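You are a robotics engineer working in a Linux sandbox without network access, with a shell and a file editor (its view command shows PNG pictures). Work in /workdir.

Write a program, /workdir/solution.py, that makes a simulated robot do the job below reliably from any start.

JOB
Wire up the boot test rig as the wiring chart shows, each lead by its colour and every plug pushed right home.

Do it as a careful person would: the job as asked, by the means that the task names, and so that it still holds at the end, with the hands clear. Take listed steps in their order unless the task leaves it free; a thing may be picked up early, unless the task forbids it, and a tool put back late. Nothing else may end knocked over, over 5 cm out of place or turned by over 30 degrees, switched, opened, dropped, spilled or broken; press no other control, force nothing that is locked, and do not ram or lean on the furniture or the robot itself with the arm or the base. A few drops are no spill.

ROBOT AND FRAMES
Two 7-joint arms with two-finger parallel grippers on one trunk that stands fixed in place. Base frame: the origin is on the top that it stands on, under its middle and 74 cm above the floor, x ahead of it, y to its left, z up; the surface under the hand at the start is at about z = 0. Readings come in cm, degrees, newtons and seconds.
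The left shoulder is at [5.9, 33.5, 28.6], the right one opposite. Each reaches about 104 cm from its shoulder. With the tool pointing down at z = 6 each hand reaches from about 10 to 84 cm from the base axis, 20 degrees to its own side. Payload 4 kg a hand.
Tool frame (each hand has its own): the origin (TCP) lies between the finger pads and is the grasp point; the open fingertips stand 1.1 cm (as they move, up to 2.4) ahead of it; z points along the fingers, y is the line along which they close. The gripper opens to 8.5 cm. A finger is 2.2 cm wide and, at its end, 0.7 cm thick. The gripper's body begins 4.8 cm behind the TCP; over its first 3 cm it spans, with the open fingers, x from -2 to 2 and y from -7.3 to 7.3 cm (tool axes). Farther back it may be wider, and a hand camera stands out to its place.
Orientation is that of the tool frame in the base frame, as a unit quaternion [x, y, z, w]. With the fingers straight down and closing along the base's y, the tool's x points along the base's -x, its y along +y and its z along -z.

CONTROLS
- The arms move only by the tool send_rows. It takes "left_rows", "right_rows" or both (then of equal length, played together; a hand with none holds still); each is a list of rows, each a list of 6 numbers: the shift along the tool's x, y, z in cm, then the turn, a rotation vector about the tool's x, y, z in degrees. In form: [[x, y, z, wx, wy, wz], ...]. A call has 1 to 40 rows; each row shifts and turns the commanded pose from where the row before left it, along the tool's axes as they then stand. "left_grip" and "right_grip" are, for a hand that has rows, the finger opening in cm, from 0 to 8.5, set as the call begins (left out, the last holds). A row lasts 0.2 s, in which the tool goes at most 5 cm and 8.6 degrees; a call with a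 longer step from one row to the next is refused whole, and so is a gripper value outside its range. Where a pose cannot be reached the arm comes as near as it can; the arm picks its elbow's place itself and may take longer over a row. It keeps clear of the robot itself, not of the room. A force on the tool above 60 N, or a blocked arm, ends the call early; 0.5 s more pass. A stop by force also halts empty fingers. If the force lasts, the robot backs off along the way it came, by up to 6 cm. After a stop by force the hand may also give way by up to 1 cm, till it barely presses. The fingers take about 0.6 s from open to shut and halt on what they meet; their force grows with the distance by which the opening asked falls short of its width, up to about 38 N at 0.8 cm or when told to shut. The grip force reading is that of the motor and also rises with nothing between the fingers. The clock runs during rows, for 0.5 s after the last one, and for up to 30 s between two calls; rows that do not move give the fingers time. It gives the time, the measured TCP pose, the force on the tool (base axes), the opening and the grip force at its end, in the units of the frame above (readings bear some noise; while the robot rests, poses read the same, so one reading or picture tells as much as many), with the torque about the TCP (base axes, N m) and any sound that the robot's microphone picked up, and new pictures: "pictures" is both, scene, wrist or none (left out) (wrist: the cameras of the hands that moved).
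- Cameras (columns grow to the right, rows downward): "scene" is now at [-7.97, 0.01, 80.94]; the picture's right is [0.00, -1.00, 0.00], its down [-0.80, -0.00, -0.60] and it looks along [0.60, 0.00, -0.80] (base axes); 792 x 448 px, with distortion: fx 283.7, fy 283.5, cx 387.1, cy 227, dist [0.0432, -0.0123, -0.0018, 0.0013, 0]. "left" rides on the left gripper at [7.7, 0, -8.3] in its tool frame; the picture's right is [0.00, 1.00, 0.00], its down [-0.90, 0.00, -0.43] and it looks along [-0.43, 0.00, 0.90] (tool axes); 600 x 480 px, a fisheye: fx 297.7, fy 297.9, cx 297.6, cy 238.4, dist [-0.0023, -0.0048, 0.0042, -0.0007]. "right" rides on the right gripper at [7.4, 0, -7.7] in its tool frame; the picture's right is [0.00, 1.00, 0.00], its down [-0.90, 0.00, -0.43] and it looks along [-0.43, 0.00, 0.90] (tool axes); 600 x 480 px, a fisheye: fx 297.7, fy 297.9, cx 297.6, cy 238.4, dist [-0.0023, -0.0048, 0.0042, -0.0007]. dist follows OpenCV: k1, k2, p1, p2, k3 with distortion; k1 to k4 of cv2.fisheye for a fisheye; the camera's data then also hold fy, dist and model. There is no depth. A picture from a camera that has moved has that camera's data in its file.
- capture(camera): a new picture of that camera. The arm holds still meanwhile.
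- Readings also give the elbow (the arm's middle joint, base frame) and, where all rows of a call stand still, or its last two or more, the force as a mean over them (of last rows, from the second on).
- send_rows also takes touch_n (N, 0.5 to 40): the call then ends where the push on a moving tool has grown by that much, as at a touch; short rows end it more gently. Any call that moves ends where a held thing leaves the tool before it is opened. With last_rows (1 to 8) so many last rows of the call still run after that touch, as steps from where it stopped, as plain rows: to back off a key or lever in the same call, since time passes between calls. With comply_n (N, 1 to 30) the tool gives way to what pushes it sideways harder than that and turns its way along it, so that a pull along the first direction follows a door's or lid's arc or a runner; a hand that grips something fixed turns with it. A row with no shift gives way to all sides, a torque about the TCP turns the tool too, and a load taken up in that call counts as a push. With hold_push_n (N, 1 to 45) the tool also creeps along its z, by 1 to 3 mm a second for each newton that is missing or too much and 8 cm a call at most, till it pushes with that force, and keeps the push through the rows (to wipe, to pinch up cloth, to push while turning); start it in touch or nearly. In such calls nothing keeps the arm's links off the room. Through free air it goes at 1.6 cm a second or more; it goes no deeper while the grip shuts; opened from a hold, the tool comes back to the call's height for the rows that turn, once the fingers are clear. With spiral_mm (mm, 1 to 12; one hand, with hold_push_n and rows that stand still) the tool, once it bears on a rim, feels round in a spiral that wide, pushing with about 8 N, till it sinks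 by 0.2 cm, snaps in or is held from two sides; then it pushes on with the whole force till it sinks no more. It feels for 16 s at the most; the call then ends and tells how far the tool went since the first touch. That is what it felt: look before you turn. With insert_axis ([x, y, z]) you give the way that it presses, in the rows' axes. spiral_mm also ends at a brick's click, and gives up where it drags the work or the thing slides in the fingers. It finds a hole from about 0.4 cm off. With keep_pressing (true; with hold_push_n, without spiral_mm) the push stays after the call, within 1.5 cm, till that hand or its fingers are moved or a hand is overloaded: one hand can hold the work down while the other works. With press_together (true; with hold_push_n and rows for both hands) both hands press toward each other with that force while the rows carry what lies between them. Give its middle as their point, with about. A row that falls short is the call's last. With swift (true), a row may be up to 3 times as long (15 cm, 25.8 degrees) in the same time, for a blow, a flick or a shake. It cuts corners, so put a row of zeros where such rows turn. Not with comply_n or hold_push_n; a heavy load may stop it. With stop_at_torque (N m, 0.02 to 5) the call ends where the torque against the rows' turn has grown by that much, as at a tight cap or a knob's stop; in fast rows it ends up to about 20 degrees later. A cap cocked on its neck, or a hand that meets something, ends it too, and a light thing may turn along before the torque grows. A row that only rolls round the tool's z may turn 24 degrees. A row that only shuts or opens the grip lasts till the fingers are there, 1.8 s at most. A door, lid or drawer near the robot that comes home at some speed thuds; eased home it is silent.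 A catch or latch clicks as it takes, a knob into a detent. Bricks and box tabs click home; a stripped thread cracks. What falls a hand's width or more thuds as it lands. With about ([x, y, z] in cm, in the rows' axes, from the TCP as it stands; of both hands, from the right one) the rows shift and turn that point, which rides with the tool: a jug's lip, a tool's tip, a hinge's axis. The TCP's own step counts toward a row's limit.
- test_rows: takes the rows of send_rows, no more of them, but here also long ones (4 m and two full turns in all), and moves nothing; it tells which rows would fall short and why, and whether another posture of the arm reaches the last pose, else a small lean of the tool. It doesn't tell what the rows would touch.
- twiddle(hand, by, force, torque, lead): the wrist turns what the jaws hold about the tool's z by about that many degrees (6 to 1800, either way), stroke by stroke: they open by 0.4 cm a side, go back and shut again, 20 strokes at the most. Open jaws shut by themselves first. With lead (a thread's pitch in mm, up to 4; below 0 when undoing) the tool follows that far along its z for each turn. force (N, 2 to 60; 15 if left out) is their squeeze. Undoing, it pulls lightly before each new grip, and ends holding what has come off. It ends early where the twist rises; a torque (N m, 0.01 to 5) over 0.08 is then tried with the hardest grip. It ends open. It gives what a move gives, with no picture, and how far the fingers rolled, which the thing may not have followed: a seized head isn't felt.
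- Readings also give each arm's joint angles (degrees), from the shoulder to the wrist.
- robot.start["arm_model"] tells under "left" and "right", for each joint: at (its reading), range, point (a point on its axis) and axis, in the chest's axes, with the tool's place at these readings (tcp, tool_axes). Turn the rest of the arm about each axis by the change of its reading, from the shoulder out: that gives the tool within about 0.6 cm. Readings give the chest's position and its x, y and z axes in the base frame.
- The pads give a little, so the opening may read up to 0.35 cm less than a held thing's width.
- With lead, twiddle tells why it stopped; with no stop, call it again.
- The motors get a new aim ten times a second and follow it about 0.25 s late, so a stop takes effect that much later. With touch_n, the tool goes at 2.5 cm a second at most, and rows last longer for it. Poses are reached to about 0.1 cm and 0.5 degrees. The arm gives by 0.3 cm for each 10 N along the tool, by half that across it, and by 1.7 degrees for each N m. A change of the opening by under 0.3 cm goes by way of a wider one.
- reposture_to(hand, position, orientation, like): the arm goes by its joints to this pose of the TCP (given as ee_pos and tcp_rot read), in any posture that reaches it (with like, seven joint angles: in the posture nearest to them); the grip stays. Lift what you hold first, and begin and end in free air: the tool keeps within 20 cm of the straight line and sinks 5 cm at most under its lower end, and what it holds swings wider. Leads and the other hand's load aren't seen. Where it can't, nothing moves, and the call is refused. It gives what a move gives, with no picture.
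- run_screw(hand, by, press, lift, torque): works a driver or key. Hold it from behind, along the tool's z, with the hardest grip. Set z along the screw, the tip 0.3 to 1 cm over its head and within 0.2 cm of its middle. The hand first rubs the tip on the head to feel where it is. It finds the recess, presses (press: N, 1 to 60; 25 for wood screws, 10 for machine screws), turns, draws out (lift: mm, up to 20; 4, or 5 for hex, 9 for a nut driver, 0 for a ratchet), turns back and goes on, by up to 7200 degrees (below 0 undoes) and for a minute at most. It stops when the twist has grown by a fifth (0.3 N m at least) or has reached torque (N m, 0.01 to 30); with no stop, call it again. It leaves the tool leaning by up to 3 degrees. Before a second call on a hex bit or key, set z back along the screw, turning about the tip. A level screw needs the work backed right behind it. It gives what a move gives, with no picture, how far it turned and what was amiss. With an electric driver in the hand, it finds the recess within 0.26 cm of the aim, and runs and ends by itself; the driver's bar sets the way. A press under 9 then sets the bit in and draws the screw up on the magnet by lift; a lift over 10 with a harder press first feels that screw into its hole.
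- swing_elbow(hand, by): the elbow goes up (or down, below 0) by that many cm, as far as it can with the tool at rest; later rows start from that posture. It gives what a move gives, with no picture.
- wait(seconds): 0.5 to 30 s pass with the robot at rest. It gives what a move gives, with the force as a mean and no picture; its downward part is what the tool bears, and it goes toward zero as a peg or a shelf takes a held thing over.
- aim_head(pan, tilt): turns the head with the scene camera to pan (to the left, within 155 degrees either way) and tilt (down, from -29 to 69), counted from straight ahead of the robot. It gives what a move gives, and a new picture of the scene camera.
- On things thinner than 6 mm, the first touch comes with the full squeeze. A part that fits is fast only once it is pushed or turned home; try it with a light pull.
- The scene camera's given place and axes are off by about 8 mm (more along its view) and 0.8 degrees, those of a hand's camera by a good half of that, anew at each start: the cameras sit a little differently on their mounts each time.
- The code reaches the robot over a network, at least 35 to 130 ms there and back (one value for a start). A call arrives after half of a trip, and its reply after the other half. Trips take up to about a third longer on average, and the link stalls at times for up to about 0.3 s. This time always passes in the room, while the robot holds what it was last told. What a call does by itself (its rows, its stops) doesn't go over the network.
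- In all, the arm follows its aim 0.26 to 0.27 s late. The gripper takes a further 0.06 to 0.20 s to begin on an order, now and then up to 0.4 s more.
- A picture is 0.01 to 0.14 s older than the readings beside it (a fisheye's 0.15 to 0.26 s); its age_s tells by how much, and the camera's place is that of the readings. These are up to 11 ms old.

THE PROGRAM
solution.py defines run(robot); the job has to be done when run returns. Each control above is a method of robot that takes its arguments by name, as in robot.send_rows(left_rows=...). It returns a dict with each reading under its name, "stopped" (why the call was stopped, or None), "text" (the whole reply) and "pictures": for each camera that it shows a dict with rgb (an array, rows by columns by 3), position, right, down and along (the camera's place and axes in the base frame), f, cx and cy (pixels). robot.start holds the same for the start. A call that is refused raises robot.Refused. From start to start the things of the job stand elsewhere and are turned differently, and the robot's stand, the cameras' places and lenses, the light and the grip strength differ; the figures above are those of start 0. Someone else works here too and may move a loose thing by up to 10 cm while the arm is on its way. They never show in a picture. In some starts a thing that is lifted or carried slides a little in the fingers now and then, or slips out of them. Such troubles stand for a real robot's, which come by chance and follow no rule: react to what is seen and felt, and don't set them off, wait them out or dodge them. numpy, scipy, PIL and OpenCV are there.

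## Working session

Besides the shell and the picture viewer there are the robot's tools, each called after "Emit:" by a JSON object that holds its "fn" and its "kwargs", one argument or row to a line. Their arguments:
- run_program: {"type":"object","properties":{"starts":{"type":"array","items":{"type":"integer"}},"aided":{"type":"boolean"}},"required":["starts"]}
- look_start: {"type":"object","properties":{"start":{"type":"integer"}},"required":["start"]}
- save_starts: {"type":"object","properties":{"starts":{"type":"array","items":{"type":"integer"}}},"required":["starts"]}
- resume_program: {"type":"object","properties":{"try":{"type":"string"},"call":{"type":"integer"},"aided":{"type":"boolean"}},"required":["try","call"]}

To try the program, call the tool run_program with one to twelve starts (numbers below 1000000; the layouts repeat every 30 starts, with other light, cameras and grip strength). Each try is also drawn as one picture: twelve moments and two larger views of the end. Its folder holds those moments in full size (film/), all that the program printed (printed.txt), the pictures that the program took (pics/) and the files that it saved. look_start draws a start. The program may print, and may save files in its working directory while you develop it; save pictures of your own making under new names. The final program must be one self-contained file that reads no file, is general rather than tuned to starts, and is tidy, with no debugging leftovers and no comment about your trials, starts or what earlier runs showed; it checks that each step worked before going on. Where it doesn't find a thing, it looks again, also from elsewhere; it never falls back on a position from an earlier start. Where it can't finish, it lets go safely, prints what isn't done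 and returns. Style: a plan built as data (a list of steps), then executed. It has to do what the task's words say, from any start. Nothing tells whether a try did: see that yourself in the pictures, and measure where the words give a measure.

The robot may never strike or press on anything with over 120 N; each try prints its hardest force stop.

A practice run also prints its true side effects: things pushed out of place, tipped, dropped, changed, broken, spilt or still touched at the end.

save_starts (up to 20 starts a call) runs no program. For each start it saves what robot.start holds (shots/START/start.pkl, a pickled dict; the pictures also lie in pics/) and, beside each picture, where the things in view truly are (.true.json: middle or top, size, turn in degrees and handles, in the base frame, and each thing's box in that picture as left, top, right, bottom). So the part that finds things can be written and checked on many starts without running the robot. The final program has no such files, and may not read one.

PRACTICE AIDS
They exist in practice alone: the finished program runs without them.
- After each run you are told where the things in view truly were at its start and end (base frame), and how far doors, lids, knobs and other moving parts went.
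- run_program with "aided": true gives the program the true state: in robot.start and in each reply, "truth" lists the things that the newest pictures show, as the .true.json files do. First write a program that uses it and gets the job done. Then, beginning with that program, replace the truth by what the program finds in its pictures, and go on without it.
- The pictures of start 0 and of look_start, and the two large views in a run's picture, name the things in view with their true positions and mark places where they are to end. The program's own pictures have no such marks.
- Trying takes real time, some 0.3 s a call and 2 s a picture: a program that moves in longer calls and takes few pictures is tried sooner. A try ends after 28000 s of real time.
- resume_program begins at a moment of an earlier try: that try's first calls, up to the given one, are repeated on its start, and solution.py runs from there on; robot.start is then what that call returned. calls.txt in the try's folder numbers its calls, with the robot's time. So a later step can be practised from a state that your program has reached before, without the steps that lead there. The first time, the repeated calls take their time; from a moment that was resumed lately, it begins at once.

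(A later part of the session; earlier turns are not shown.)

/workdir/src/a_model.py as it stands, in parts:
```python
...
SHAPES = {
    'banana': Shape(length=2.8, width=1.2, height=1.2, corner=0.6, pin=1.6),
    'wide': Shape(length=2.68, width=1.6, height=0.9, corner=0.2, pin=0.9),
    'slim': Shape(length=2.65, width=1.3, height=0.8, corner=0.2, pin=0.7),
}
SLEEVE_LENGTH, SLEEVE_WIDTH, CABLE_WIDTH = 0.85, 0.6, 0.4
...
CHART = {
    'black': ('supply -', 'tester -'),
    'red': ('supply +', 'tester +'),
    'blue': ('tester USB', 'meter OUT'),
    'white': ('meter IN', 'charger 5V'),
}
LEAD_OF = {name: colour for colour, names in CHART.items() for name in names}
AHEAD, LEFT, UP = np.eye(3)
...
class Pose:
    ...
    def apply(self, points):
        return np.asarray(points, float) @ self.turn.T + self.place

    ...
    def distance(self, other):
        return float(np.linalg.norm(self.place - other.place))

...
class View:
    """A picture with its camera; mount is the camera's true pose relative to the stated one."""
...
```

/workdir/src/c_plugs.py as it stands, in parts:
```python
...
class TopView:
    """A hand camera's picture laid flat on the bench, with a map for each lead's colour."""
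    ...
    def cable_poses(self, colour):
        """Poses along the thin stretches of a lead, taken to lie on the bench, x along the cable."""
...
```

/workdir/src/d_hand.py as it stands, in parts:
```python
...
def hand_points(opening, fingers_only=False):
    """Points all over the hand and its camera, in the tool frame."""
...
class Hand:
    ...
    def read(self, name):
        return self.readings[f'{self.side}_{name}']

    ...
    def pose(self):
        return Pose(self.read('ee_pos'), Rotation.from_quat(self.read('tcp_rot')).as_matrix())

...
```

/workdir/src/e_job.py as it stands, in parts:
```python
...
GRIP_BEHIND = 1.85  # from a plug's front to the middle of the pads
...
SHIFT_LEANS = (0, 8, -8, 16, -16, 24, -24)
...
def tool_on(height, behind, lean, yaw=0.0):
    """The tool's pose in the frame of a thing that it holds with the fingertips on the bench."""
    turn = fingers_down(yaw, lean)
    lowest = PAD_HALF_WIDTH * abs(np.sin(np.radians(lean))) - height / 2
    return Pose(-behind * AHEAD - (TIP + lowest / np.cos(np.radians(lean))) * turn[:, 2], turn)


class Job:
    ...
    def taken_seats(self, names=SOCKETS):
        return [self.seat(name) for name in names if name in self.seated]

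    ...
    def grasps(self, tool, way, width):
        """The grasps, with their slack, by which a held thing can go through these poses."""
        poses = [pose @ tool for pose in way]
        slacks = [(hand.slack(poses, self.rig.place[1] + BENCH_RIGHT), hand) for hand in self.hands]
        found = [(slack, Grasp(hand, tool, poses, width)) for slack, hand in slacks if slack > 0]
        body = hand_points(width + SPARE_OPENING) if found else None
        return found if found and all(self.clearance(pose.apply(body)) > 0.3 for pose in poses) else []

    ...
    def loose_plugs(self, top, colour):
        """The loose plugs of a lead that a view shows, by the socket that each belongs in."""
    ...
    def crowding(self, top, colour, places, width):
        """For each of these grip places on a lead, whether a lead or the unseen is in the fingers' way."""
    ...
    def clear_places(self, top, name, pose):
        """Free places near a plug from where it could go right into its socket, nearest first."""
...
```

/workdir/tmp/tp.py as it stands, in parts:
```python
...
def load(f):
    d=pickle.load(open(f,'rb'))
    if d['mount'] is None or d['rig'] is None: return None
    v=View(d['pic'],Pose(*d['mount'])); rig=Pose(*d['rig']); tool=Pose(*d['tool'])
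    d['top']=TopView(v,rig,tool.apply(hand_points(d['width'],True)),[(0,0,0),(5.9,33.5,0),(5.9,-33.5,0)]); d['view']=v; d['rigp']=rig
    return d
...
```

```bash
cd /workdir; cat tmp/snap.py tmp/tp.py tmp/ed.py; cat tmp/arm.py; ls tmp
```

```text
import sys,pickle,cv2,numpy as np
# usage: snap.py run out cols crop(x0,y0,x1,y1) scale n...
run,out,cols,crop,scale=sys.argv[1:6]; cols=int(cols); scale=float(scale); x0,y0,x1,y1=map(int,crop.split(','))
ims=[]
for n in sys.argv[6:]:
    r=run
    if ':' in n: r,n=n.split(':')
    d=pickle.load(open(f'runs/{r}/snap_{int(n):03d}.pkl','rb')); im=np.ascontiguousarray(d['pic']['rgb'][y0:y1,x0:x1,::-1])
    im=cv2.resize(im,None,fx=scale,fy=scale,interpolation=cv2.INTER_CUBIC); cv2.putText(im,f'{r[:3]}:{n}',(3,14),0,0.5,(0,255,255),1); ims.append(im)
while len(ims)%cols: ims.append(np.zeros_like(ims[0]))
cv2.imwrite(out,np.vstack([np.hstack(ims[i:i+cols]) for i in range(0,len(ims),cols)]))
import pickle,sys,glob,time
for f in ('a_model','b_rig','c_plugs','d_hand'): exec(open(f'src/{f}.py').read())
np.set_printoptions(precision=2,suppress=True,linewidth=200)
FRONT = {'banana': 1.0, 'wide': 1.33, 'slim': 1.43}
def true_plugs(truth):
    out=[]
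    for t in truth:
        w=t['name'].split()
        if w[-1]=='plug':
            turn=turned(t['yaw']+90); out.append((w[0],w[1],Pose(np.array(t['centre'])+turn[:,0]*FRONT[w[1]],turn),t))
    return out
def load(f):
    d=pickle.load(open(f,'rb'))
    if d['mount'] is None or d['rig'] is None: return None
    v=View(d['pic'],Pose(*d['mount'])); rig=Pose(*d['rig']); tool=Pose(*d['tool'])
    d['top']=TopView(v,rig,tool.apply(hand_points(d['width'],True)),[(0,0,0),(5.9,33.5,0),(5.9,-33.5,0)]); d['view']=v; d['rigp']=rig
    return d
def finger_points(opening):
    p=hand_points(opening); return p[p[:,2]>-7.1][p[p[:,2]>-7.1][:,0]<3]
def draw(top,plugs):
    m=top.maps; im=np.zeros(top.visible.shape+(3,),np.float32)+top.visible[...,None]*110
    for c,col in (('red',(0,0,255)),('blue',(255,80,0)),('black',(0,0,0)),('white',(255,255,255))): im+=m[c][...,None]*(np.array(col)-im)
    im=im.astype(np.uint8)
    for p in plugs:
        for part in plug_parts(p.kind)[:2]:
            cv2.polylines(im,[cv2.convexHull(np.round(top.cells(p.pose.apply(part))*16).astype(np.int32))],True,(0,255,0),1,cv2.LINE_AA,4)
    return im
if __name__=='__main__':
  for f in sorted(sum([glob.glob(a) for a in sys.argv[1:]],[])):
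    t0=time.time(); d=load(f)
    if d is None or d['tool'][0][2]<8 or d['width']<1.9: continue
    top=d['top']; T=true_plugs(d['pic']['truth']); allp=[]
    for colour,names in CHART.items():
        kinds=sorted({SOCKETS[n].kind for n in names})
        seated=[d['rigp']@Pose(socket_spot(n)) for n in d['seated']]
        used=set()
        for fits in top.loose_plugs(colour,kinds,seated):
            p=max(fits.values(),key=lambda p:p.score); allp.append(p)
            i=min(range(len(T)),key=lambda i:T[i][2].distance(p.pose)+100*(T[i][0]!=colour)); t=T[i]
            e=(t[2].inverse()@p.pose); bad=np.linalg.norm(e.place)>1 or abs(e.yaw)>20
            if not bad: used.add(i)
            ang=np.degrees(np.arctan2(np.linalg.norm((p.pose.place-top.eye)[:2]),top.eye[2]))
            print(f.split("/")[1],f[-7:-4],'FALSE' if bad else ('KIND' if t[1]!=p.kind else 'ok'),colour,t[1],{k:round(float(v.score),2) for k,v in fits.items()},e.place[:2],round(e.yaw,1),'h%d a%d'%(top.eye[2],ang), p.pose.place if bad else '')
        for i,t in enumerate(T):
            if t[0]==colour and i not in used and t[2].place[2]<2 and top.read(top.visible,t[2].apply([(0,0,0),(-4,0,0)])).min()>0.9: print(f.split("/")[1],f[-7:-4],'MISSED',colour,t[1],t[2].place)
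    im=draw(top,allp)
    for c in CHART:
        for p in top.cable_poses(c): cv2.line(im,*[tuple(map(int,q)) for q in top.cells(p.apply([(0,-.6,0),(0,.6,0)]))],(0,255,255),1)
    cv2.imwrite(f'tmp/top_{f.split(chr(47))[1]}_{f[-7:-4]}.png',im); print('   t',round(time.time()-t0,2))
def edit(p,pairs):
    s=open(p).read()
    for a,b in pairs:
        if isinstance(a,tuple):
            i=s.index(a[0]); j=s.index(a[1],i); s=s[:i]+b+s[j:]
        else:
            assert s.count(a)==1,(s.count(a),a); s=s.replace(a,b)
    open(p,'w').write(s)
import pickle,numpy as np
exec(open('src/a_model.py').read())
np.set_printoptions(suppress=True,precision=1,linewidth=200)
ST=pickle.load(open('shots/0/start.pkl','rb'))
class Arm:
    def __init__(s,side):
        m=ST['arm_model'][side]; s.at=np.array(m['at']); s.pt=np.array(m['point'])+[0,0,28.57]; s.ax=np.array(m['axis']); s.ax/=np.linalg.norm(s.ax,axis=1)[:,None]
        s.rng=np.array(m['range']); s.tool=Pose(np.array(m['tcp'])+[0,0,28.57],Rotation.from_matrix(np.array(m['tool_axes']).T).as_matrix())
        s.out=1 if side=='left' else -1
    def fk(s,q):
        T=Rotation.from_rotvec(s.ax*(q-s.at)[:,None],degrees=True).as_matrix()
        P=Pose(); pts=[];axs=[]
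        for t,p,a in zip(T,s.pt,s.ax):
            pts.append(P.apply(p)); axs.append(P.turn@a)
            P=P@Pose(p-t@p,t)
        return P@s.tool,np.array(pts),np.array(axs)
    def step(s,q,goal,null=None):
        for _ in range(4):
            P,pts,axs=s.fk(q)
            J=np.vstack([np.cross(axs,P.place-pts).T/30,axs.T])
            e=np.r_[(goal.place-P.place)/30,Rotation.from_matrix(goal.turn@P.turn.T).as_rotvec()]
            free=np.ones(7,bool)
            for k in range(3):
                Jf=J*free
                dq=np.degrees(Jf.T@np.linalg.solve(Jf@Jf.T+1e-5*np.eye(6),e))
                bad=((q+dq<s.rng[:,0])|(q+dq>s.rng[:,1]))&free
                if not bad.any(): break
                free&=~bad
            q=np.clip(q+dq,*s.rng.T)
        return q
    def go(s,q,goal):
        st=s.fk(q)[0]; n=int(max(st.distance(goal)/2,st.angle(goal)/3))+1
        lo=99
        for i in range(1,n+1):
            q=s.step(q,st.toward(goal,i/n)); lo=min(lo,s.fk(q)[1][3][1])
        s.lo=lo
        return q
if __name__=='__main__':
    for side,q in (('left',[-16.2, 6.8, -21.1, 63.9, 2.4, 109.6, 176.1]),('right',[123.8, -27.6, 75.9, 66.1, 30.4, 117.6, 145.6])):
        A=Arm(side); q=np.array(q); print(A.fk(q)[0].place,A.fk(q)[1][3])
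        for x, y, yaw, lean in [(34, 20, 0, 12), (34, 0, 0, 12), (34, -20, 0, 12), (27, -26, 33, 12), (27, -26, -33, 12), (34, 0, 0, 12), (34, 20, 0, 12), (34, 30, 0, 0), (34, 30, -30, 0), (34, 30, 30, 0), (34, 0, 0, 12)]:
            q=A.go(q,Pose((x,y*A.out,22),fingers_down(yaw*A.out,lean))); print(x,y,yaw,q,A.fk(q)[1][3])
a.png
arm.py
b.png
cam.py
col.py
col2.py
ed.py
exp_kin.py
exp_push.py
gold.py
kin.py
lay.py
m.png
m0.png
m1.png
m2.png
meas.py
mont.py
mp.py
o.txt
o1.txt
o2.txt
o_008_start1.txt
o_014_start0.txt
o_015_start15.txt
o_015_start18.txt
o_015_start2.txt
o_015_start22.txt
o_015_start7.txt
o_015_start8.txt
obs.pkl
snap.py
stat.sh
t1.py
t2.py
t3.py
t4.py
t5.py
t6.py
t7.py
t8.py
t9.py
top_008_start1_011.png
top_008_start1_012.png
top_008_start1_013.png
top_008_start1_018.png
top_008_start1_019.png
top_008_start1_024.png
top_008_start1_025.png
top_008_start1_030.png
top_008_start1_031.png
top_008_start1_036.png
top_008_start1_037.png
top_008_start1_042.png
top_008_start1_043.png
top_008_start1_048.png
top_008_start1_049.png
top_008_start1_054.png
top_008_start1_055.png
top_008_start1_060.png
top_008_start1_061.png
top_014_start0_011.png
top_014_start0_012.png
top_014_start0_013.png
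top_014_start0_014.png
top_014_start0_015.png
top_014_start0_016.png
top_014_start0_017.png
top_014_start0_018.png
top_014_start0_019.png
top_014_start0_020.png
top_014_start0_021.png
top_014_start0_022.png
top_014_start0_023.png
top_014_start0_024.png
top_014_start0_025.png
top_014_start0_026.png
top_014_start0_027.png
top_014_start0_028.png
top_014_start0_029.png
top_014_start0_030.png
top_014_start0_031.png
top_014_start0_032.png
top_014_start0_033.png
top_015_start15_011.png
top_015_start15_012.png
top_015_start15_013.png
top_015_start15_014.png
top_015_start15_015.png
top_015_start15_016.png
top_015_start15_017.png
top_015_start15_018.png
top_015_start15_019.png
top_015_start15_020.png
top_015_start15_021.png
top_015_start15_022.png
top_015_start15_023.png
top_015_start15_024.png
top_015_start15_025.png
top_015_start15_026.png
top_015_start15_027.png
top_015_start15_028.png
top_015_start15_029.png
top_015_start15_030.png
top_015_start15_031.png
top_015_start15_032.png
top_015_start15_033.png
top_015_start15_034.png
top_015_start15_035.png
top_015_start15_036.png
top_015_start15_037.png
top_015_start15_038.png
top_015_start15_039.png
top_015_start15_040.png
top_015_start15_041.png
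top_015_start15_042.png
top_015_start15_043.png
top_015_start15_044.png
top_015_start15_045.png
top_015_start15_046.png
top_015_start15_047.png
top_015_start15_048.png
top_015_start15_049.png
top_015_start15_050.png
top_015_start15_051.png
top_015_start15_052.png
top_015_start15_053.png
top_015_start15_054.png
top_015_start15_055.png
top_015_start15_056.png
top_015_start15_057.png
top_015_start18_011.png
top_015_start18_012.png
top_015_start18_013.png
top_015_start18_014.png
top_015_start18_015.png
top_015_start18_016.png
top_015_start18_017.png
top_015_start18_018.png
top_015_start18_019.png
top_015_start18_020.png
top_015_start18_021.png
top_015_start18_022.png
top_015_start18_023.png
top_015_start18_024.png
top_015_start18_025.png
top_015_start18_026.png
top_015_start18_027.png
top_015_start18_028.png
top_015_start18_029.png
top_015_start18_030.png
top_015_start18_031.png
top_015_start18_032.png
top_015_start18_033.png
top_015_start18_034.png
top_015_start18_035.png
top_015_start18_036.png
top_015_start18_037.png
top_015_start22_011.png
top_015_start22_012.png
top_015_start22_013.png
top_015_start22_014.png
top_015_start22_015.png
top_015_start22_016.png
top_015_start22_017.png
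top_015_start22_018.png
top_015_start22_019.png
top_015_start22_020.png
top_015_start22_021.png
top_015_start22_022.png
top_015_start22_023.png
top_015_start22_024.png
top_015_start22_025.png
top_015_start22_026.png
top_015_start22_027.png
top_015_start22_028.png
top_015_start22_029.png
top_015_start22_030.png
top_015_start22_031.png
top_015_start22_032.png
top_015_start22_033.png
top_015_start22_034.png
top_015_start22_035.png
top_015_start22_036.png
top_015_start2_011.png
top_015_start2_012.png
top_015_start2_013.png
top_015_start2_014.png
top_015_start2_015.png
top_015_start2_016.png
top_015_start2_017.png
top_015_start2_018.png
top_015_start2_019.png
top_015_start2_020.png
top_015_start2_021.png
top_015_start2_022.png
top_015_start2_023.png
top_015_start2_024.png
top_015_start2_025.png
top_015_start2_026.png
top_015_start2_027.png
top_015_start2_028.png
top_015_start2_029.png
top_015_start2_030.png
top_015_start2_031.png
top_015_start2_032.png
top_015_start2_033.png
top_015_start2_034.png
top_015_start2_035.png
top_015_start2_036.png
top_015_start2_037.png
top_015_start2_038.png
top_015_start2_039.png
top_015_start2_040.png
top_015_start7_011.png
top_015_start7_012.png
top_015_start7_013.png
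top_015_start7_014.png
top_015_start7_015.png
top_015_start7_016.png
top_015_start7_017.png
top_015_start7_018.png
top_015_start7_019.png
top_015_start7_020.png
top_015_start7_021.png
top_015_start7_022.png
top_015_start7_023.png
top_015_start7_024.png
top_015_start7_025.png
top_015_start7_026.png
top_015_start7_027.png
top_015_start7_028.png
top_015_start7_029.png
top_015_start7_030.png
top_015_start7_031.png
top_015_start7_032.png
top_015_start7_033.png
top_015_start7_034.png
top_015_start7_035.png
top_015_start7_036.png
top_015_start7_037.png
top_015_start7_038.png
top_015_start7_039.png
top_015_start7_040.png
top_015_start7_041.png
top_015_start7_042.png
top_015_start7_043.png
top_015_start7_044.png
top_015_start7_045.png
top_015_start7_046.png
top_015_start7_047.png
top_015_start7_048.png
top_015_start7_049.png
top_015_start7_050.png
top_015_start7_051.png
top_015_start7_052.png
top_015_start7_053.png
top_015_start7_054.png
top_015_start7_055.png
top_015_start7_056.png
top_015_start8_011.png
top_015_start8_012.png
top_015_start8_013.png
top_015_start8_014.png
top_015_start8_015.png
top_015_start8_016.png
top_015_start8_017.png
top_015_start8_018.png
top_015_start8_019.png
top_015_start8_020.png
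top_015_start8_021.png
top_015_start8_022.png
top_015_start8_023.png
top_015_start8_024.png
top_015_start8_025.png
top_015_start8_026.png
top_015_start8_027.png
top_015_start8_028.png
top_015_start8_029.png
top_015_start8_030.png
top_015_start8_031.png
top_015_start8_032.png
top_015_start8_033.png
tp.py
zoom.py
```

```bash
cd /workdir; rm -f tmp/top_*.png; grep -v '^      \.' runs/016_start40/printed.txt | grep -v -e '> park' -e '> overview' -e '> steady' -e 'plug_in' -e 'in socket'| cut -c1-170 | sed -n 1,260p; python tmp/snap.py 016_start40 tmp/a.png 3 0,0,600,480 1 11 12 13 18 20 22
```

```text
   > survey 
     rig [34.96 10.51  0.01] -0.11456756845122416
   > scan 
   > loose_plugs black 
   > loose_plugs red 
   > loose_plugs blue 
     plug tester USB slim [29.12  4.8   0.4 ] -17 score 0.99 true slim err [-0.05  0.02  0.  ] 1.2 tilt 90
     plug meter OUT wide [25.73 -3.6   0.45] -22 score 0.98 true wide err [-0.13  0.06 -0.05] 0.1 tilt 90
   > loose_plugs white 
     plug charger 5V wide [ 22.62 -26.54   0.45] -35 score 0.98 true wide err [ 0.01  0.03 -0.05] 0.3 tilt 90
     plug meter IN slim [ 27.74 -19.15   0.4 ] -35 score 0.97 true slim err [-0.01 -0.04  0.  ] 0.1 tilt 90
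   > loose_plugs black 
     plug supply - banana [31.69 31.16  0.6 ] -3 score 0.78 true banana err [ 0.   -0.04  0.  ] 2.8 tilt 90
   > loose_plugs red 
     plug tester + banana [26.91 12.6   0.6 ] 22 score 0.96 true banana err [-0.    0.03  0.  ] -0.2 tilt 89
     plug supply + banana [24.06 20.99  0.6 ] 22 score 0.92 true banana err [0.03 0.02 0.  ] 0.8 tilt 90
   > loose_plugs blue 
     plug meter OUT wide [25.82 -3.67  0.45] -23 score 0.99 true wide err [-0.02  0.02 -0.05] -1.0 tilt 90
     plug tester USB slim [29.11  4.79  0.4 ] -18 score 0.99 true slim err [-0.06  0.01  0.  ] 0.2 tilt 90
   > loose_plugs white 
     plug meter IN slim [ 27.73 -19.17   0.4 ] -34 score 0.94 true slim err [-0.   -0.07  0.  ] 0.7 tilt 90
   > loose_plugs black 
     plug tester - banana [31.6 31.2  0.6] -7 score 0.97 true banana err [-0.09 -0.01  0.  ] -1.3 tilt 90
     plug supply - banana [32.57 40.13  0.6 ] -6 score 0.97 true banana err [-0.13  0.03  0.  ] -0.2 tilt 90
   > loose_plugs red 
     plug supply + banana [23.87 21.01  0.6 ] 21 score 0.92 true banana err [-0.13  0.1   0.  ] 0.1 tilt 90
     plug tester + banana [26.77 12.58  0.6 ] 21 score 0.88 true banana err [-0.14  0.07  0.  ] -1.2 tilt 89
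   > loose_plugs blue 
     plug tester USB slim [28.99  4.83  0.4 ] -19 score 0.99 true slim err [-0.18  0.02  0.  ] -0.7 tilt 90
   > loose_plugs white 
   > socket_order 
     order ['supply +', 'tester +', 'tester -', 'supply -', 'meter OUT', 'tester USB', 'meter IN', 'charger 5V']
   > connect supply + 
   > loose_plugs red 
     plug supply + banana [23.89 20.98  0.6 ] 21 score 0.97 true banana err [-0.12  0.07  0.  ] 0.2 tilt 90
     plug tester + banana [26.77 12.58  0.6 ] 22 score 0.93 true banana err [-0.14  0.06  0.  ] -0.4 tilt 89
   > shift supply + by_cable=False 
   > take 1.2 
     took True aim [22.42 20.4   2.49]
Plug red into supply +: its plug lay out of reach
   > connect supply + 
   > loose_plugs red 
     plug supply + banana [27.8  19.08  0.6 ] 7 score 0.96 true banana err [-0.09  0.07  0.  ] -0.3 tilt 90
     plug tester + banana [26.81 12.61  0.6 ] 24 score 0.93 true banana err [-0.09  0.04  0.  ] -0.1 tilt 90
   > take 1.2 
     took True aim [25.79 18.83  2.49]
   > push_home supply + 
   > connect tester + 
   > loose_plugs red 
     plug tester + banana [29.09 10.38  0.6 ] -3 score 0.98 true banana err [-0.01  0.03 -0.1 ] 0.1 tilt 87
   > take 1.2 
     took True aim [27.02 10.47  2.49]
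   > push_home tester + 
   > connect tester - 
   > loose_plugs black 
     plug tester - banana [31.64 31.18  0.6 ] -6 score 0.96 true banana err [-0.05 -0.02  0.  ] -0.4 tilt 90
     plug supply - banana [32.62 40.12  0.6 ] -5 score 0.94 true banana err [-0.08  0.01  0.  ] 0.8 tilt 90
   > shift tester - by_cable=False 
   > take 0.4 
     took True aim [27.67 31.7   2.49]
Plug black into tester -: its plug lay out of reach
   > connect tester - 
   > loose_plugs black 
     plug tester - banana [27.56 29.27  0.6 ] -8 score 0.96 true banana err [-0.03 -0.01  0.  ] -1.3 tilt 90
     plug supply - banana [32.59 40.12  0.6 ] -5 score 0.96 true banana err [-0.1   0.01  0.  ] 0.7 tilt 90
   > take 1.2 
     took True aim [25.77 29.54  2.38]
   > push_home tester - 
   > connect supply - 
   > loose_plugs black 
     plug supply - banana [31.65 40.    0.6 ] 52 score 0.91 true banana err [0.03 0.02 0.  ] 1.9 tilt 90
   > shift supply - by_cable=False 
Plug black into supply -: its plug can't be got at
   > connect supply - 
   > loose_plugs black 
     plug supply - banana [31.63 39.98  0.6 ] 51 score 0.92 true banana err [0.   0.02 0.  ] 1.4 tilt 90
   > shift supply - by_cable=False 
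Plug black into supply -: its plug can't be got at
   > connect supply - 
   > loose_plugs black 
     plug supply - banana [31.63 39.95  0.6 ] 52 score 0.90 true banana err [-0.02  0.    0.  ] 2.4 tilt 90
   > shift supply - by_cable=False 
Plug black into supply -: its plug can't be got at
   > connect supply - 
   > loose_plugs black 
     plug supply - banana [31.64 39.97  0.6 ] 52 score 0.91 true banana err [0.   0.01 0.  ] 1.9 tilt 90
   > shift supply - by_cable=False 
Plug black into supply -: its plug can't be got at
   > connect supply - 
   > loose_plugs black 
     plug supply - banana [31.63 39.94  0.6 ] 51 score 0.94 true banana err [-0.03 -0.    0.  ] 1.4 tilt 90
   > shift supply - by_cable=False 
Plug black into supply -: its plug can't be got at
   > connect meter OUT 
   > loose_plugs blue 
     plug meter OUT wide [25.42 -3.66  0.45] -47 score 0.99 true wide err [-0.21 -0.08 -0.05] -0.8 tilt 90
     plug tester USB slim [28.96  4.39  0.4 ] -62 score 0.99 true slim err [-0.19 -0.01  0.  ] 0.8 tilt 90
   > take 1.6 
     took True aim [24.11 -2.22  2.49]
   > push_home meter OUT 
   > connect tester USB 
   > loose_plugs blue 
     plug tester USB slim [32.17  6.92  0.4 ] -43 score 0.98 true slim err [ 0.02  0.01 -0.1 ] 0.1 tilt 88
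   > shift tester USB by_cable=False 
   > take 0.4 
     took False aim [20.34  9.95  2.36]
Plug blue into tester USB: its plug lay out of reach
   > connect tester USB 
   > loose_plugs blue 
     plug tester USB slim [33.33 11.65  0.4 ] -5 score 0.74 true slim err [-0.11  0.14 -0.1 ] 3.1 tilt 84
   > shift tester USB by_cable=False 
   > take 0.4 
     took True aim [21.22 10.07  2.36]
Plug blue into tester USB: its plug lay out of reach
   > connect tester USB 
   > loose_plugs blue 
     plug tester USB slim [24.53 14.32  0.4 ] 54 score 0.98 true slim err [ 0.16 -0.01 -0.4 ] -9.1 tilt 78
   > shift tester USB by_cable=True 
   > take 0.4 
     took True aim [21.71 10.38  2.36]
Plug blue into tester USB: something lay in the fingers' way
   > connect tester USB 
   > loose_plugs blue 
     plug tester USB slim [20.49 11.48  0.4 ] 60 score 0.99 true slim err [-0.11  0.08  0.  ] 0.1 tilt 90
   > take 1.3 
     took True aim [19.52  9.72  2.49]
   > push_home tester USB 
   > connect meter IN 
   > loose_plugs white 
     plug charger 5V wide [ 22.6  -26.51   0.45] -35 score 0.98 true wide err [-0.02  0.05 -0.05] 0.0 tilt 90
     plug meter IN slim [ 27.72 -19.1    0.4 ] -35 score 0.98 true slim err [-0.05 -0.01  0.  ] 0.3 tilt 90
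   > take 1.3 
     took True aim [ 25.91 -17.91   2.49]
   > push_home meter IN 
   > connect charger 5V 
   > loose_plugs white 
     plug charger 5V wide [ 22.66 -26.67   0.45] -44 score 0.98 true wide err [ 0.03 -0.03 -0.05] -0.4 tilt 90
   > shift charger 5V by_cable=False 
   > take 1.6 
     took True aim [ 21.77 -25.8    2.57]
Plug white into charger 5V: its plug lay out of reach
   > connect charger 5V 
   > loose_plugs white 
     plug charger 5V wide [ 26.78 -27.43   0.45] -34 score 0.98 true wide err [-0.02 -0.   -0.05] 0.0 tilt 90
   > take 1.6 
     took True aim [ 25.27 -26.31   2.38]
   > push_home charger 5V 
   > inspect 
   > socket_order 
     order ['supply -']
   > connect supply - 
   > loose_plugs black 
     plug supply - banana [31.61 39.93  0.6 ] 53 score 0.89 true banana err [-0.05 -0.01  0.  ] 1.9 tilt 90
   > shift supply - by_cable=False 
Plug black into supply -: its plug can't be got at
   > connect supply - 
   > loose_plugs black 
     plug supply - banana [31.61 39.96  0.6 ] 52 score 0.91 true banana err [-0.02  0.    0.  ] 1.4 tilt 90
   > shift supply - by_cable=False 
Plug black into supply -: its plug can't be got at
   > connect supply - 
   > loose_plugs black 
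     plug supply - banana [31.61 39.96  0.6 ] 52 score 0.93 true banana err [-0.02  0.    0.  ] 1.1 tilt 90
   > shift supply - by_cable=False 
Plug black into supply -: its plug can't be got at
   > connect supply - 
   > loose_plugs black 
     plug supply - banana [31.58 39.91  0.6 ] 53 score 0.89 true banana err [-0.08 -0.    0.  ] 1.9 tilt 90
   > shift supply - by_cable=False 
   > take 0.4 
     took True aim [27.02 34.25  2.36]
Plug black into supply -: its plug lay out of reach
   > connect supply - 
   > loose_plugs black 
     plug supply - banana [29.69 23.94  0.6 ] 41 score 0.92 true banana err [0.15 0.09 0.  ] -0.6 tilt 90
   > take 1.2 
     took True aim [28.2  22.44  2.49]
   > push_home supply - 
   > inspect 
   > socket_order 
     order []
All eight plugs are home.
```

View /workdir/tmp/a.png

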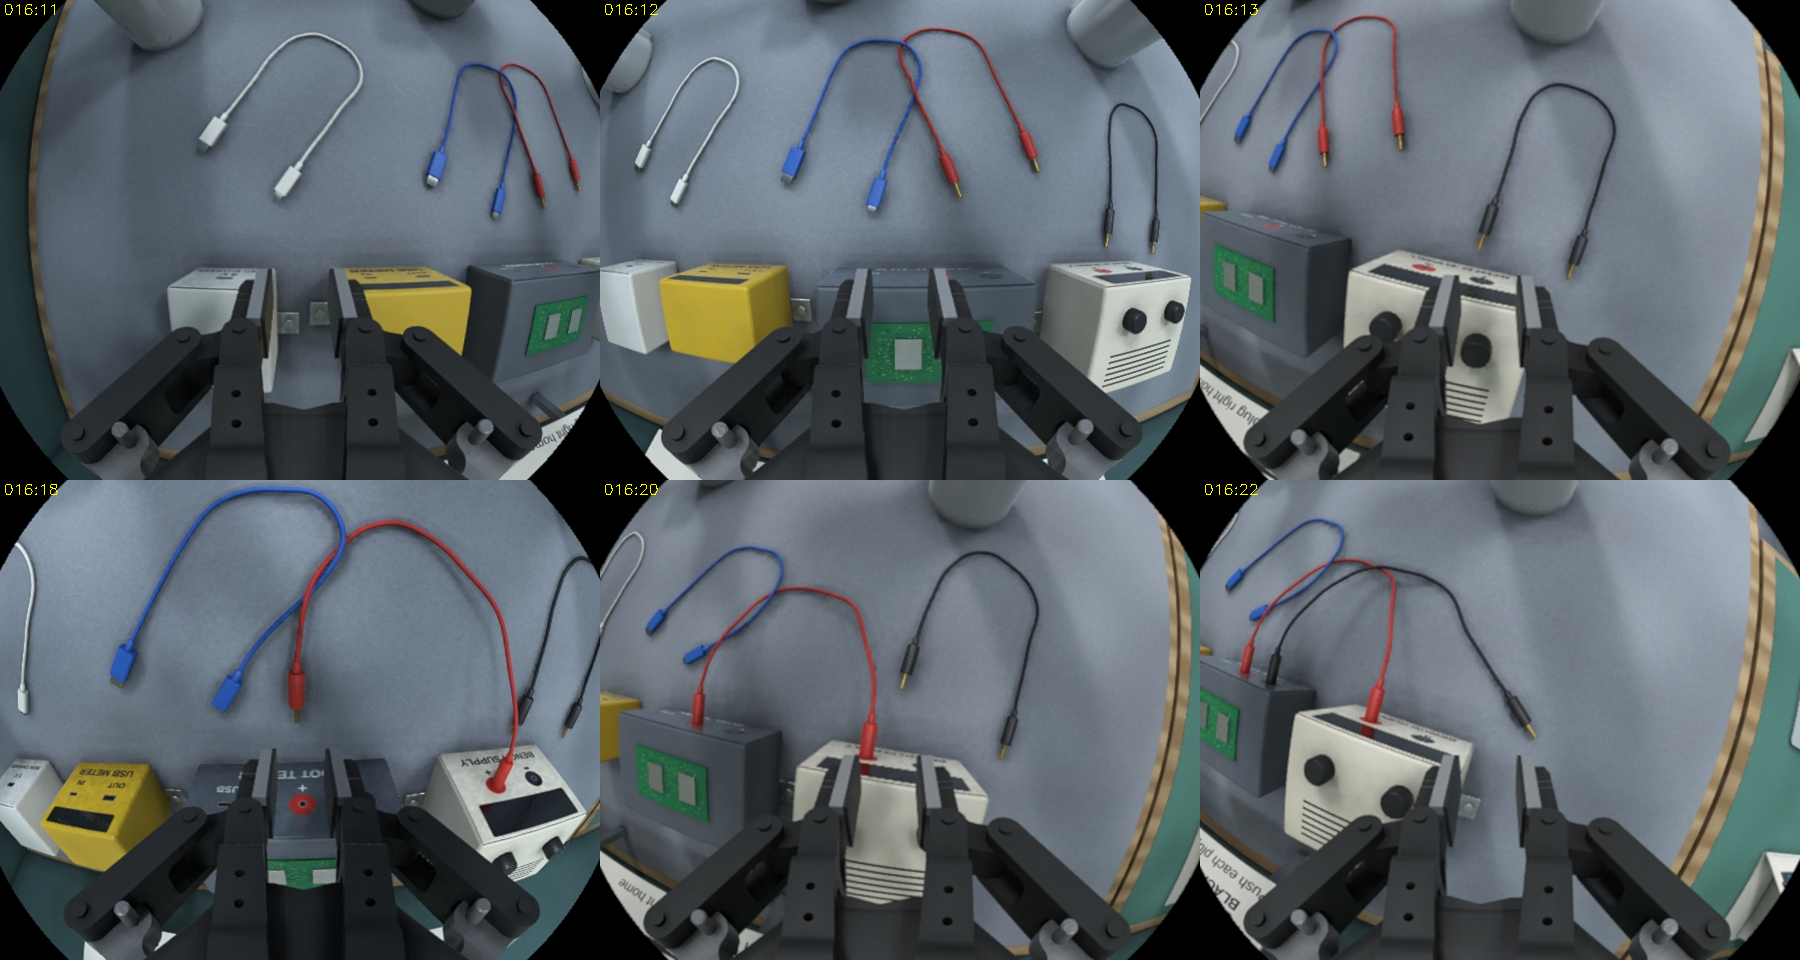

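```bash
cd /workdir; cat > tmp/off.py <<'EOF'
import pickle,sys,glob,time
for f in ('a_model','b_rig','c_plugs','d_hand','e_job'): exec(open(f'src/{f}.py').read())
np.set_printoptions(precision=2,suppress=True,linewidth=200)
class FakeRobot:
    start=pickle.load(open('shots/0/start.pkl','rb'))
    class Refused(Exception): pass
def job_at(f):
    d=pickle.load(open(f,'rb'))
    job=Job(FakeRobot()); job.rig=Pose(*d['rig']); job.seated=set(d['seated'])
    v=View(d['pic'],Pose(*d['mount'])); tool=Pose(*d['tool'])
    top=TopView(v,job.rig,tool.apply(hand_points(d['width'],True)),job.feet)
    return job,top
EOF
cat > tmp/t10.py <<'EOF'
exec(open('tmp/off.py').read())
job,top=job_at(sys.argv[1]); name=sys.argv[2]; colour=LEAD_OF[name]
print(job.hands[0].shoulder, job.hands[0].wrist, job.rig.place)
plug=job.loose_plugs(top,colour)[name]; pose=plug.pose; print(pose.place,pose.yaw)
shape=SHAPES[plug.kind]
anchors = job.taken_seats(CHART[colour])
rear = pose @ Pose(-4 * AHEAD)
cable = sorted((spot for spot in top.cable_poses(colour) if all(spot.distance(a) > 12 for a in anchors)), key=rear.distance)
holds = [(pose @ Pose(-GRIP_BEHIND * AHEAD), shape.width, shape.height)]+[(spot, CABLE_WIDTH, CABLE_WIDTH) for spot in cable]
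for spot,w,h in holds:
    r=[(lean,yaw,g.hand.side[0],round(s,1)) for lean in SHIFT_LEANS for yaw in (0,180) for s,g in job.grasps(tool_on(h,0,lean,yaw),[spot],w)]
    print(spot.place,round(spot.yaw),job.crowding(top,colour,[spot],w+.4)[0],r)
t0=time.time()
for p in islice(job.clear_places(top,name,pose),14): print(p.place,p.yaw)
print(time.time()-t0)
EOF
python tmp/t10.py runs/016_start40/snap_022.pkl 'supply -'; grep -n -A12 "connect meter IN" runs/016_start56/printed.txt | grep -v '      \. .*[0-9]\]$' | cut -c1-200 | head -80
```

```text
[ 5.9  33.52 28.57] [ -0.    -0.   -30.95] [34.96 10.51  0.01]
[31.65 40.    0.6 ] 51.92660400288966
[30.51 38.54  0.6 ] 52 False []
[28.8  36.34  0.2 ] 52 False []
[28.15 35.62  0.2 ] 48 False []
[27.27 34.57  0.2 ] 49 False []
[26.62 33.85  0.2 ] 49 False [(0, 0, 'r', np.float64(1.3)), (0, 180, 'r', np.float64(1.3))]
[25.98 33.04  0.2 ] 49 False [(0, 0, 'r', np.float64(0.7)), (0, 180, 'r', np.float64(0.7))]
[24.93 31.91  0.2 ] 43 False [(-16, 0, 'l', np.float64(0.9))]
[23.8  31.03  0.2 ] 37 False [(-8, 0, 'r', np.float64(1.1)), (-16, 0, 'l', np.float64(0.2)), (-24, 0, 'l', np.float64(3.9))]
[23.08 30.46  0.2 ] 39 False [(-8, 0, 'r', np.float64(1.4)), (-24, 0, 'l', np.float64(2.9))]
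[22.03 29.5   0.2 ] 52 False [(-24, 0, 'l', np.float64(0.1))]
[21.46 28.53  0.2 ] 66 False [(24, 0, 'r', np.float64(0.6)), (-24, 180, 'r', np.float64(0.6))]
[21.14 27.64  0.2 ] 75 False [(16, 0, 'r', np.float64(0.2)), (-16, 180, 'r', np.float64(0.2)), (24, 0, 'r', np.float64(2.9)), (-24, 180, 'r', np.float64(2.9))]
[20.98 26.76  0.2 ] 79 False [(16, 0, 'r', np.float64(1.2)), (-16, 180, 'r', np.float64(1.2)), (24, 0, 'r', np.float64(4.2)), (-24, 180, 'r', np.float64(4.2))]
[20.74 25.87  0.2 ] 77 False [(16, 0, 'r', np.float64(1.5)), (-16, 180, 'r', np.float64(1.5)), (24, 0, 'r', np.float64(4.6)), (-24, 180, 'r', np.float64(4.6))]
[20.58 24.98  0.2 ] 84 False [(16, 0, 'r', np.float64(3.0)), (-16, 180, 'r', np.float64(3.0)), (24, 0, 'l', np.float64(0.5)), (24, 0, 'r', np.float64(6.4)), (-24, 180, 'r', np.float64(6.4))]
[20.5  24.02  0.2 ] 89 True [(8, 0, 'r', np.float64(0.8)), (-8, 180, 'r', np.float64(0.8)), (16, 0, 'r', np.float64(4.2)), (-16, 180, 'r', np.float64(4.2)), (24, 0, 'l', np.float64(1.8)), (24, 0, 'r', np.float64(6.3)), (-24, 180, 'r', np.float64(7.8))]
[20.58 23.13  0.2 ] 88 True [(8, 0, 'r', np.float64(1.5)), (-8, 180, 'r', np.float64(1.5)), (16, 0, 'r', np.float64(4.9)), (-16, 180, 'r', np.float64(4.9)), (24, 0, 'l', np.float64(2.5)), (24, 0, 'r', np.float64(6.4)), (-24, 180, 'r', np.float64(8.5))]
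[21.38 18.62  0.2 ] -63 True [(0, 0, 'r', np.float64(2.1)), (8, 180, 'l', np.float64(0.8)), (-8, 0, 'l', np.float64(0.8)), (-8, 0, 'r', np.float64(6.5)), (-16, 0, 'l', np.float64(5.1)), (-16, 0, 'r', np.float64(10.9)), (-24, 0, 'l', np.float64(7.7)), (-24, 0, 'r', np.float64(15.3))]
[21.87 17.81  0.2 ] -54 True [(0, 0, 'r', np.float64(3.0)), (8, 180, 'l', np.float64(1.9)), (-8, 0, 'l', np.float64(1.9)), (-8, 0, 'r', np.float64(7.5)), (-16, 0, 'l', np.float64(6.2)), (-16, 0, 'r', np.float64(12.1)), (-24, 0, 'l', 9), (-24, 0, 'r', np.float64(16.5))]
[22.43 17.09  0.2 ] -52 False [(0, 0, 'r', np.float64(3.9)), (8, 180, 'l', np.float64(2.8)), (-8, 0, 'l', np.float64(2.8)), (-8, 0, 'r', np.float64(8.5)), (-16, 0, 'l', np.float64(7.2)), (-16, 0, 'r', np.float64(13.0)), (-24, 0, 'l', 9), (-24, 0, 'r', np.float64(17.5))]
[23.   16.36  0.2 ] -52 False [(0, 0, 'r', np.float64(4.8)), (8, 0, 'r', np.float64(0.2)), (8, 180, 'l', np.float64(3.7)), (-8, 0, 'l', np.float64(3.7)), (-8, 0, 'r', np.float64(9.4)), (-16, 0, 'l', np.float64(8.1)), (-16, 0, 'r', np.float64(14.0)), (-24, 0, 'l', 9), (-24, 0, 'r', np.float64(18.4))]
[23.64 15.56  0.2 ] -49 False [(0, 0, 'l', np.float64(0.2)), (0, 0, 'r', np.float64(5.8)), (0, 180, 'l', np.float64(0.2)), (8, 0, 'r', np.float64(1.2)), (-8, 0, 'l', np.float64(4.7)), (-8, 0, 'r', np.float64(10.4)), (-16, 0, 'l', 9), (-16, 0, 'r', np.float64(15.0)), (-24, 0, 'l', 9), (-24, 0, 'r', np.float64(19.5))]
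[27.65 26.    0.6 ] 51.92660400288966
[27.65 24.    0.6 ] 51.92660400288966
1.042959213256836
303:   > connect meter IN 
304-   > overview -24.913717169697723 
306-      .  393.7 r n1 [ 33.88 -24.89  17.03] yaw -5 w 2.55 F [-0.6  0.4 -0.7] q [-26  33 -54 109  17  69 140] SNAP 30
307-   > loose_plugs white 
308-     plug meter IN slim [ 30.07 -18.23   0.4 ] 12 score 0.92 true slim err [ 0.09  0.   -0.2 ] -2.1 tilt 83
309-   > park right
312-      .  404.1 l n1 [ 27.84 -18.41  11.45] yaw 12 w 2.34 F [ 1.2 -0.5  0.8] q [ 57  47 -30  80  37  63  71] SNAP 31
313-   > shift meter IN by_cable=True 
314-Plug white into meter IN: its plug can't be got at
315-   > steady 
--
318:   > connect meter IN 
319-   > overview -17.68090323977287 
320-   > park left
323-      .  417.1 r n1 [ 34.38 -17.56  17.12] yaw 0 w 2.56 F [-0.1 -0.1 -0.5] q [  3  28 -26 105   3  67 150] SNAP 32
324-   > loose_plugs white 
325-     plug meter IN slim [ 30.03 -18.28   0.4 ] 14 score 0.96 true slim err [ 0.04 -0.03 -0.2 ] -0.2 tilt 83
326-   > plug_in white slim 
327-     in socket white None
328-   > park right
--
337:   > connect meter IN 
338-   > overview -23.713561654961584 
339-   > park left
342-      .  440.6 r n1 [ 34.21 -23.84  16.86] yaw -4 w 2.51 F [-0.1  0.  -0.3] q [ -4  25 -22 109   2  66 157] SNAP 34
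343-   > loose_plugs white 
344-     plug meter IN slim [ 30.03 -18.25   0.4 ] 12 score 0.94 true slim err [ 0.04 -0.01 -0.2 ] -2.1 tilt 83
345-   > plug_in white slim 
346-     in socket white None
347-   > park right
--
356:   > connect meter IN 
357-   > overview -20.694632083293797 
358-   > park left
361-      .  462.5 r n1 [ 34.07 -20.39  16.82] yaw -1 w 2.55 F [ 0.2 -0.2  0.3] q [  1  26 -24 107   2  67 154] SNAP 36
362-   > loose_plugs white 
363-     plug meter IN slim [ 30.06 -18.25   0.4 ] 13 score 0.95 true slim err [ 0.07 -0.02 -0.2 ] -1.2 tilt 83
364-   > plug_in white slim 
365-     in socket white None
366-   > park right
```

```bash
cd /workdir; python tmp/t10.py runs/016_start56/snap_030.pkl 'meter IN' | sed 's/np.float64//g' | cut -c1-200; python tmp/snap.py 016_start56 tmp/a.png 3 0,0,600,480 1 11 12 13 30 31 37; sed -n 300,400p runs/016_start56/printed.txt | grep -v '^      \.' | cut -c1-200
```

```text
[ 5.9  33.52 28.57] [ -0.    -0.   -30.95] [35.02 -4.5   0.03]
[ 30.07 -18.23   0.4 ] 11.876579028982672
[ 28.26 -18.61   0.4 ] 12 True []
[ 26.44 -18.95   0.2 ] 18 True [(0, 0, 'l', (5.7)), (0, 0, 'r', (0.2)), (8, 0, 'l', (1.3)), (-8, 0, 'l', 9), (-8, 0, 'r', (4.6))]
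[ 17.66 -27.89   0.2 ] -88 False [(24, 0, 'l', (2.8)), (-24, 180, 'l', (2.8))]
[ 17.82 -29.02   0.2 ] -80 False [(24, 0, 'l', (0.9)), (-24, 180, 'l', (0.9))]
[ 17.98 -29.91   0.2 ] -75 False []
[ 18.22 -30.8    0.2 ] -72 False []
[ 18.54 -31.76   0.2 ] -73 False []
[ 18.86 -32.73   0.2 ] -73 False []
[ 19.11 -33.62   0.2 ] -68 False []
[ 19.67 -34.66   0.2 ] -56 False []
[ 20.48 -35.71   0.2 ] -49 False [(-24, 0, 'r', (1.4))]
[ 21.76 -36.92   0.2 ] -38 False [(-24, 0, 'r', (3.8))]
[ 23.05 -37.89   0.2 ] -37 False [(-16, 0, 'r', (1.3)), (-24, 0, 'r', (5.4))]
2.297271490097046
   > connect meter IN 
   > overview -24.913717169697723 
   > loose_plugs white 
     plug meter IN slim [ 30.07 -18.23   0.4 ] 12 score 0.92 true slim err [ 0.09  0.   -0.2 ] -2.1 tilt 83
   > park right
   > shift meter IN by_cable=True 
Plug white into meter IN: its plug can't be got at
   > steady 
   > connect meter IN 
   > overview -17.68090323977287 
   > park left
   > loose_plugs white 
     plug meter IN slim [ 30.03 -18.28   0.4 ] 14 score 0.96 true slim err [ 0.04 -0.03 -0.2 ] -0.2 tilt 83
   > plug_in white slim 
     in socket white None
   > park right
   > shift meter IN by_cable=True 
Plug white into meter IN: its plug can't be got at
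   > steady 
   > connect meter IN 
   > overview -23.713561654961584 
   > park left
   > loose_plugs white 
     plug meter IN slim [ 30.03 -18.25   0.4 ] 12 score 0.94 true slim err [ 0.04 -0.01 -0.2 ] -2.1 tilt 83
   > plug_in white slim 
     in socket white None
   > park right
   > shift meter IN by_cable=True 
Plug white into meter IN: its plug can't be got at
   > steady 
   > connect meter IN 
   > overview -20.694632083293797 
   > park left
   > loose_plugs white 
     plug meter IN slim [ 30.06 -18.25   0.4 ] 13 score 0.95 true slim err [ 0.07 -0.02 -0.2 ] -1.2 tilt 83
   > plug_in white slim 
     in socket white None
   > park right
   > take 1.3 
     took True aim [ 27.93 -18.77   2.53]
   > push_home meter IN 
   > inspect 
   > overview 9.898424715398185 
   > plug_in black banana 
     in socket black (np.float32(0.93), 0.1, 'true banana err [ 0.14 -0.    0.03] -0.0 tilt 89')
   > plug_in black banana 
     in socket black (np.float32(0.9), 0.2, 'true banana err [ 0.22 -0.    0.03] -0.0 tilt 90')
   > plug_in red banana 
     in socket red (np.float32(0.96), 0.1, 'true banana err [ 0.13 -0.    0.03] -0.0 tilt 90')
   > overview -11.50157002706462 
```

View /workdir/tmp/a.png

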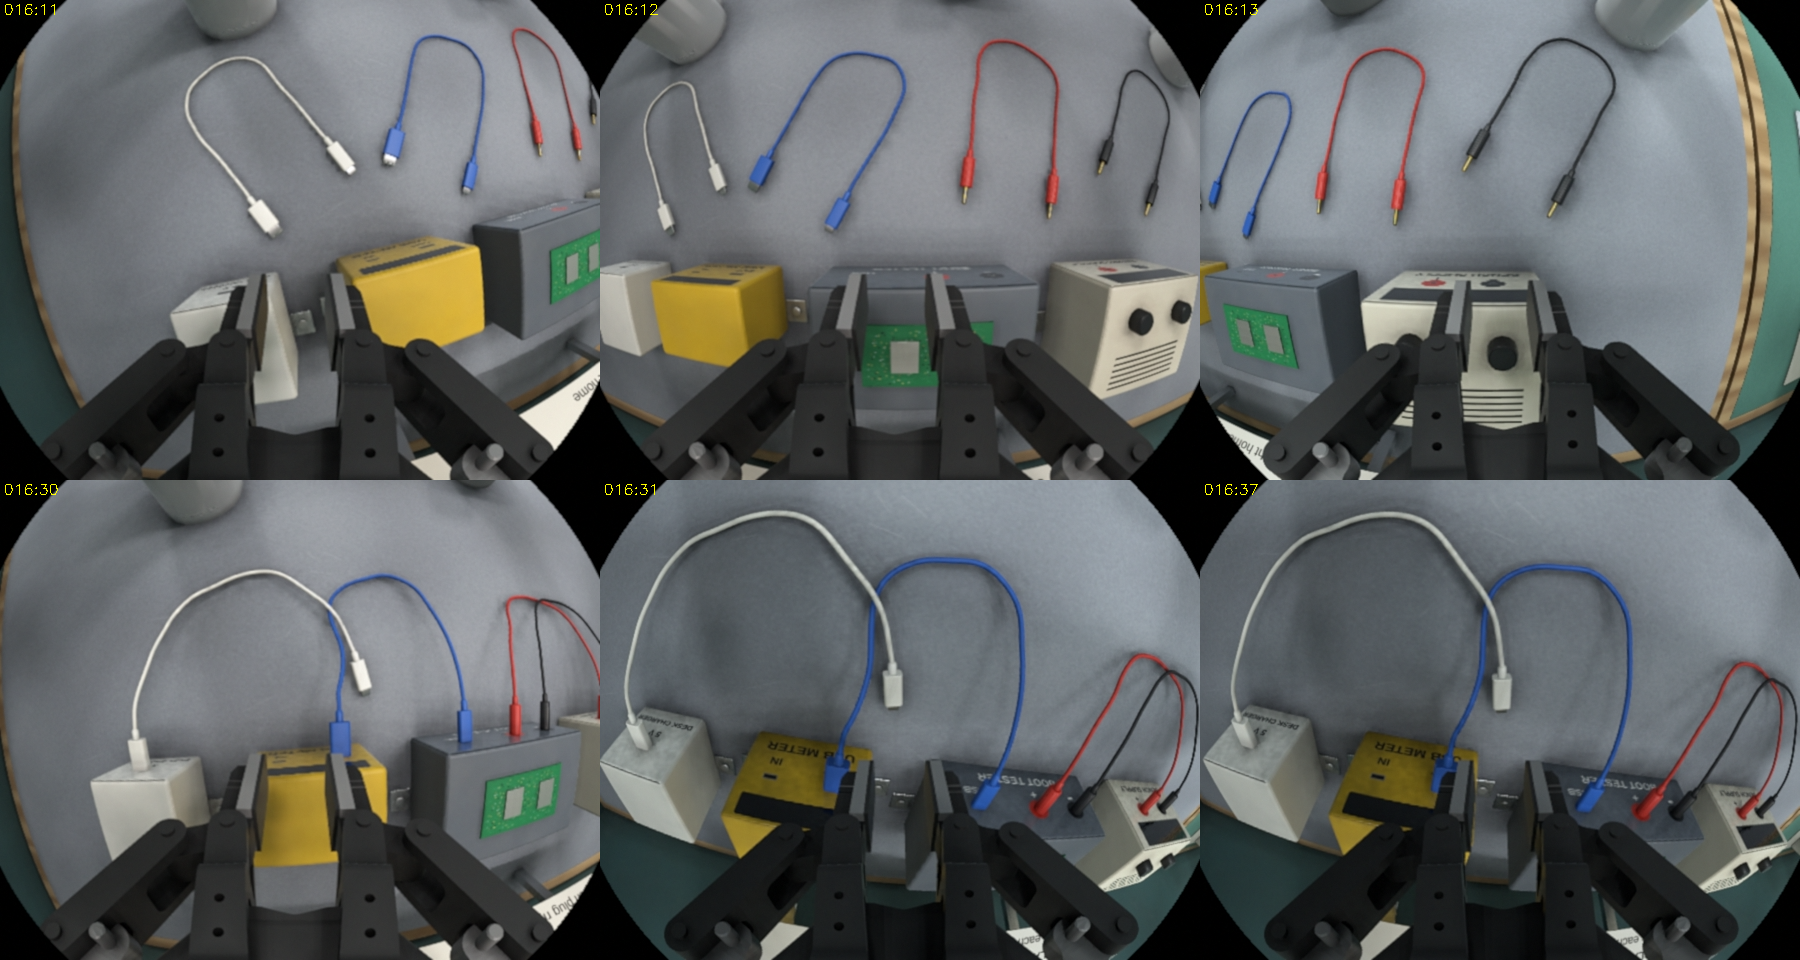

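```bash
cd /workdir; cat tmp/lay.py | head -30; ls shots | wc -l; python - <<'EOF'
import json,glob
for s in range(30):
    f=glob.glob(f'shots/{s}/pics/*scene*.true.json')
    if not f: print(s,'none'); continue
    t=json.load(open(f[0])); t=t['things'] if isinstance(t,dict) and 'things' in t else t
    if s==0: print([ (x['name'],x.get('centre')) for x in t])
EOF
```

```text
import json,glob,pickle,numpy as np
def truth(s):
    items={}
    for f in sorted(glob.glob(f'shots/{s}/**/*.true.json',recursive=True)):
        d=json.load(open(f))
        d=d if isinstance(d,list) else d.get('things',d)
        for t in d: items[(t['name'],tuple(t.get('centre',t.get('middle',[]))))]=t
    return list(items.values())
if __name__=='__main__':
    import sys
    exec(open('src/a_model.py').read()); exec(open('src/b_rig.py').read())
    print(glob.glob('shots/0/**/*',recursive=True))
    for s in range(30):
        st=pickle.load(open(f'shots/{s}/start.pkl','rb'))
        r=rough_rig(View(st['pictures']['scene']))
        T=truth(s)
        print(s, r.place[:2], ' '.join(f"{t['name'].split()[0][:3]}{t['name'].split()[1][0]}({t['centre'][0]:.0f},{t['centre'][1]:.0f},{t['yaw']+90:.0f})" for t in T if 'plug' in t['name']), st['head pan, tilt'])
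        print('     ', st['left_ee_pos'], st['right_ee_pos'], np.round(st['left_joint angles']), np.round(st['right_joint angles']), st['right_elbow'][1], st['chest position'])
30
[('black lead', [27.0, 26.0, 0.2]), ('black banana plug', [35.9, 32.7, 0.6]), ('black banana plug', [37.9, 23.9, 0.6]), ('red lead', [28.9, 8.7, 0.2]), ('red banana plug', [39.1, 13.1, 0.6]), ('red banana plug', [39.0, 4.1, 0.6]), ('blue lead', [24.3, -8.3, 0.2]), ('blue slim usb plug', [33.2, -2.3, 0.4]), ('blue wide usb plug', [34.8, -11.2, 0.5]), ('white lead', [27.9, -21.7, 0.2]), ('white slim usb plug', [37.7, -17.5, 0.4]), ('white wide usb plug', [37.6, -26.5, 0.5])]
```

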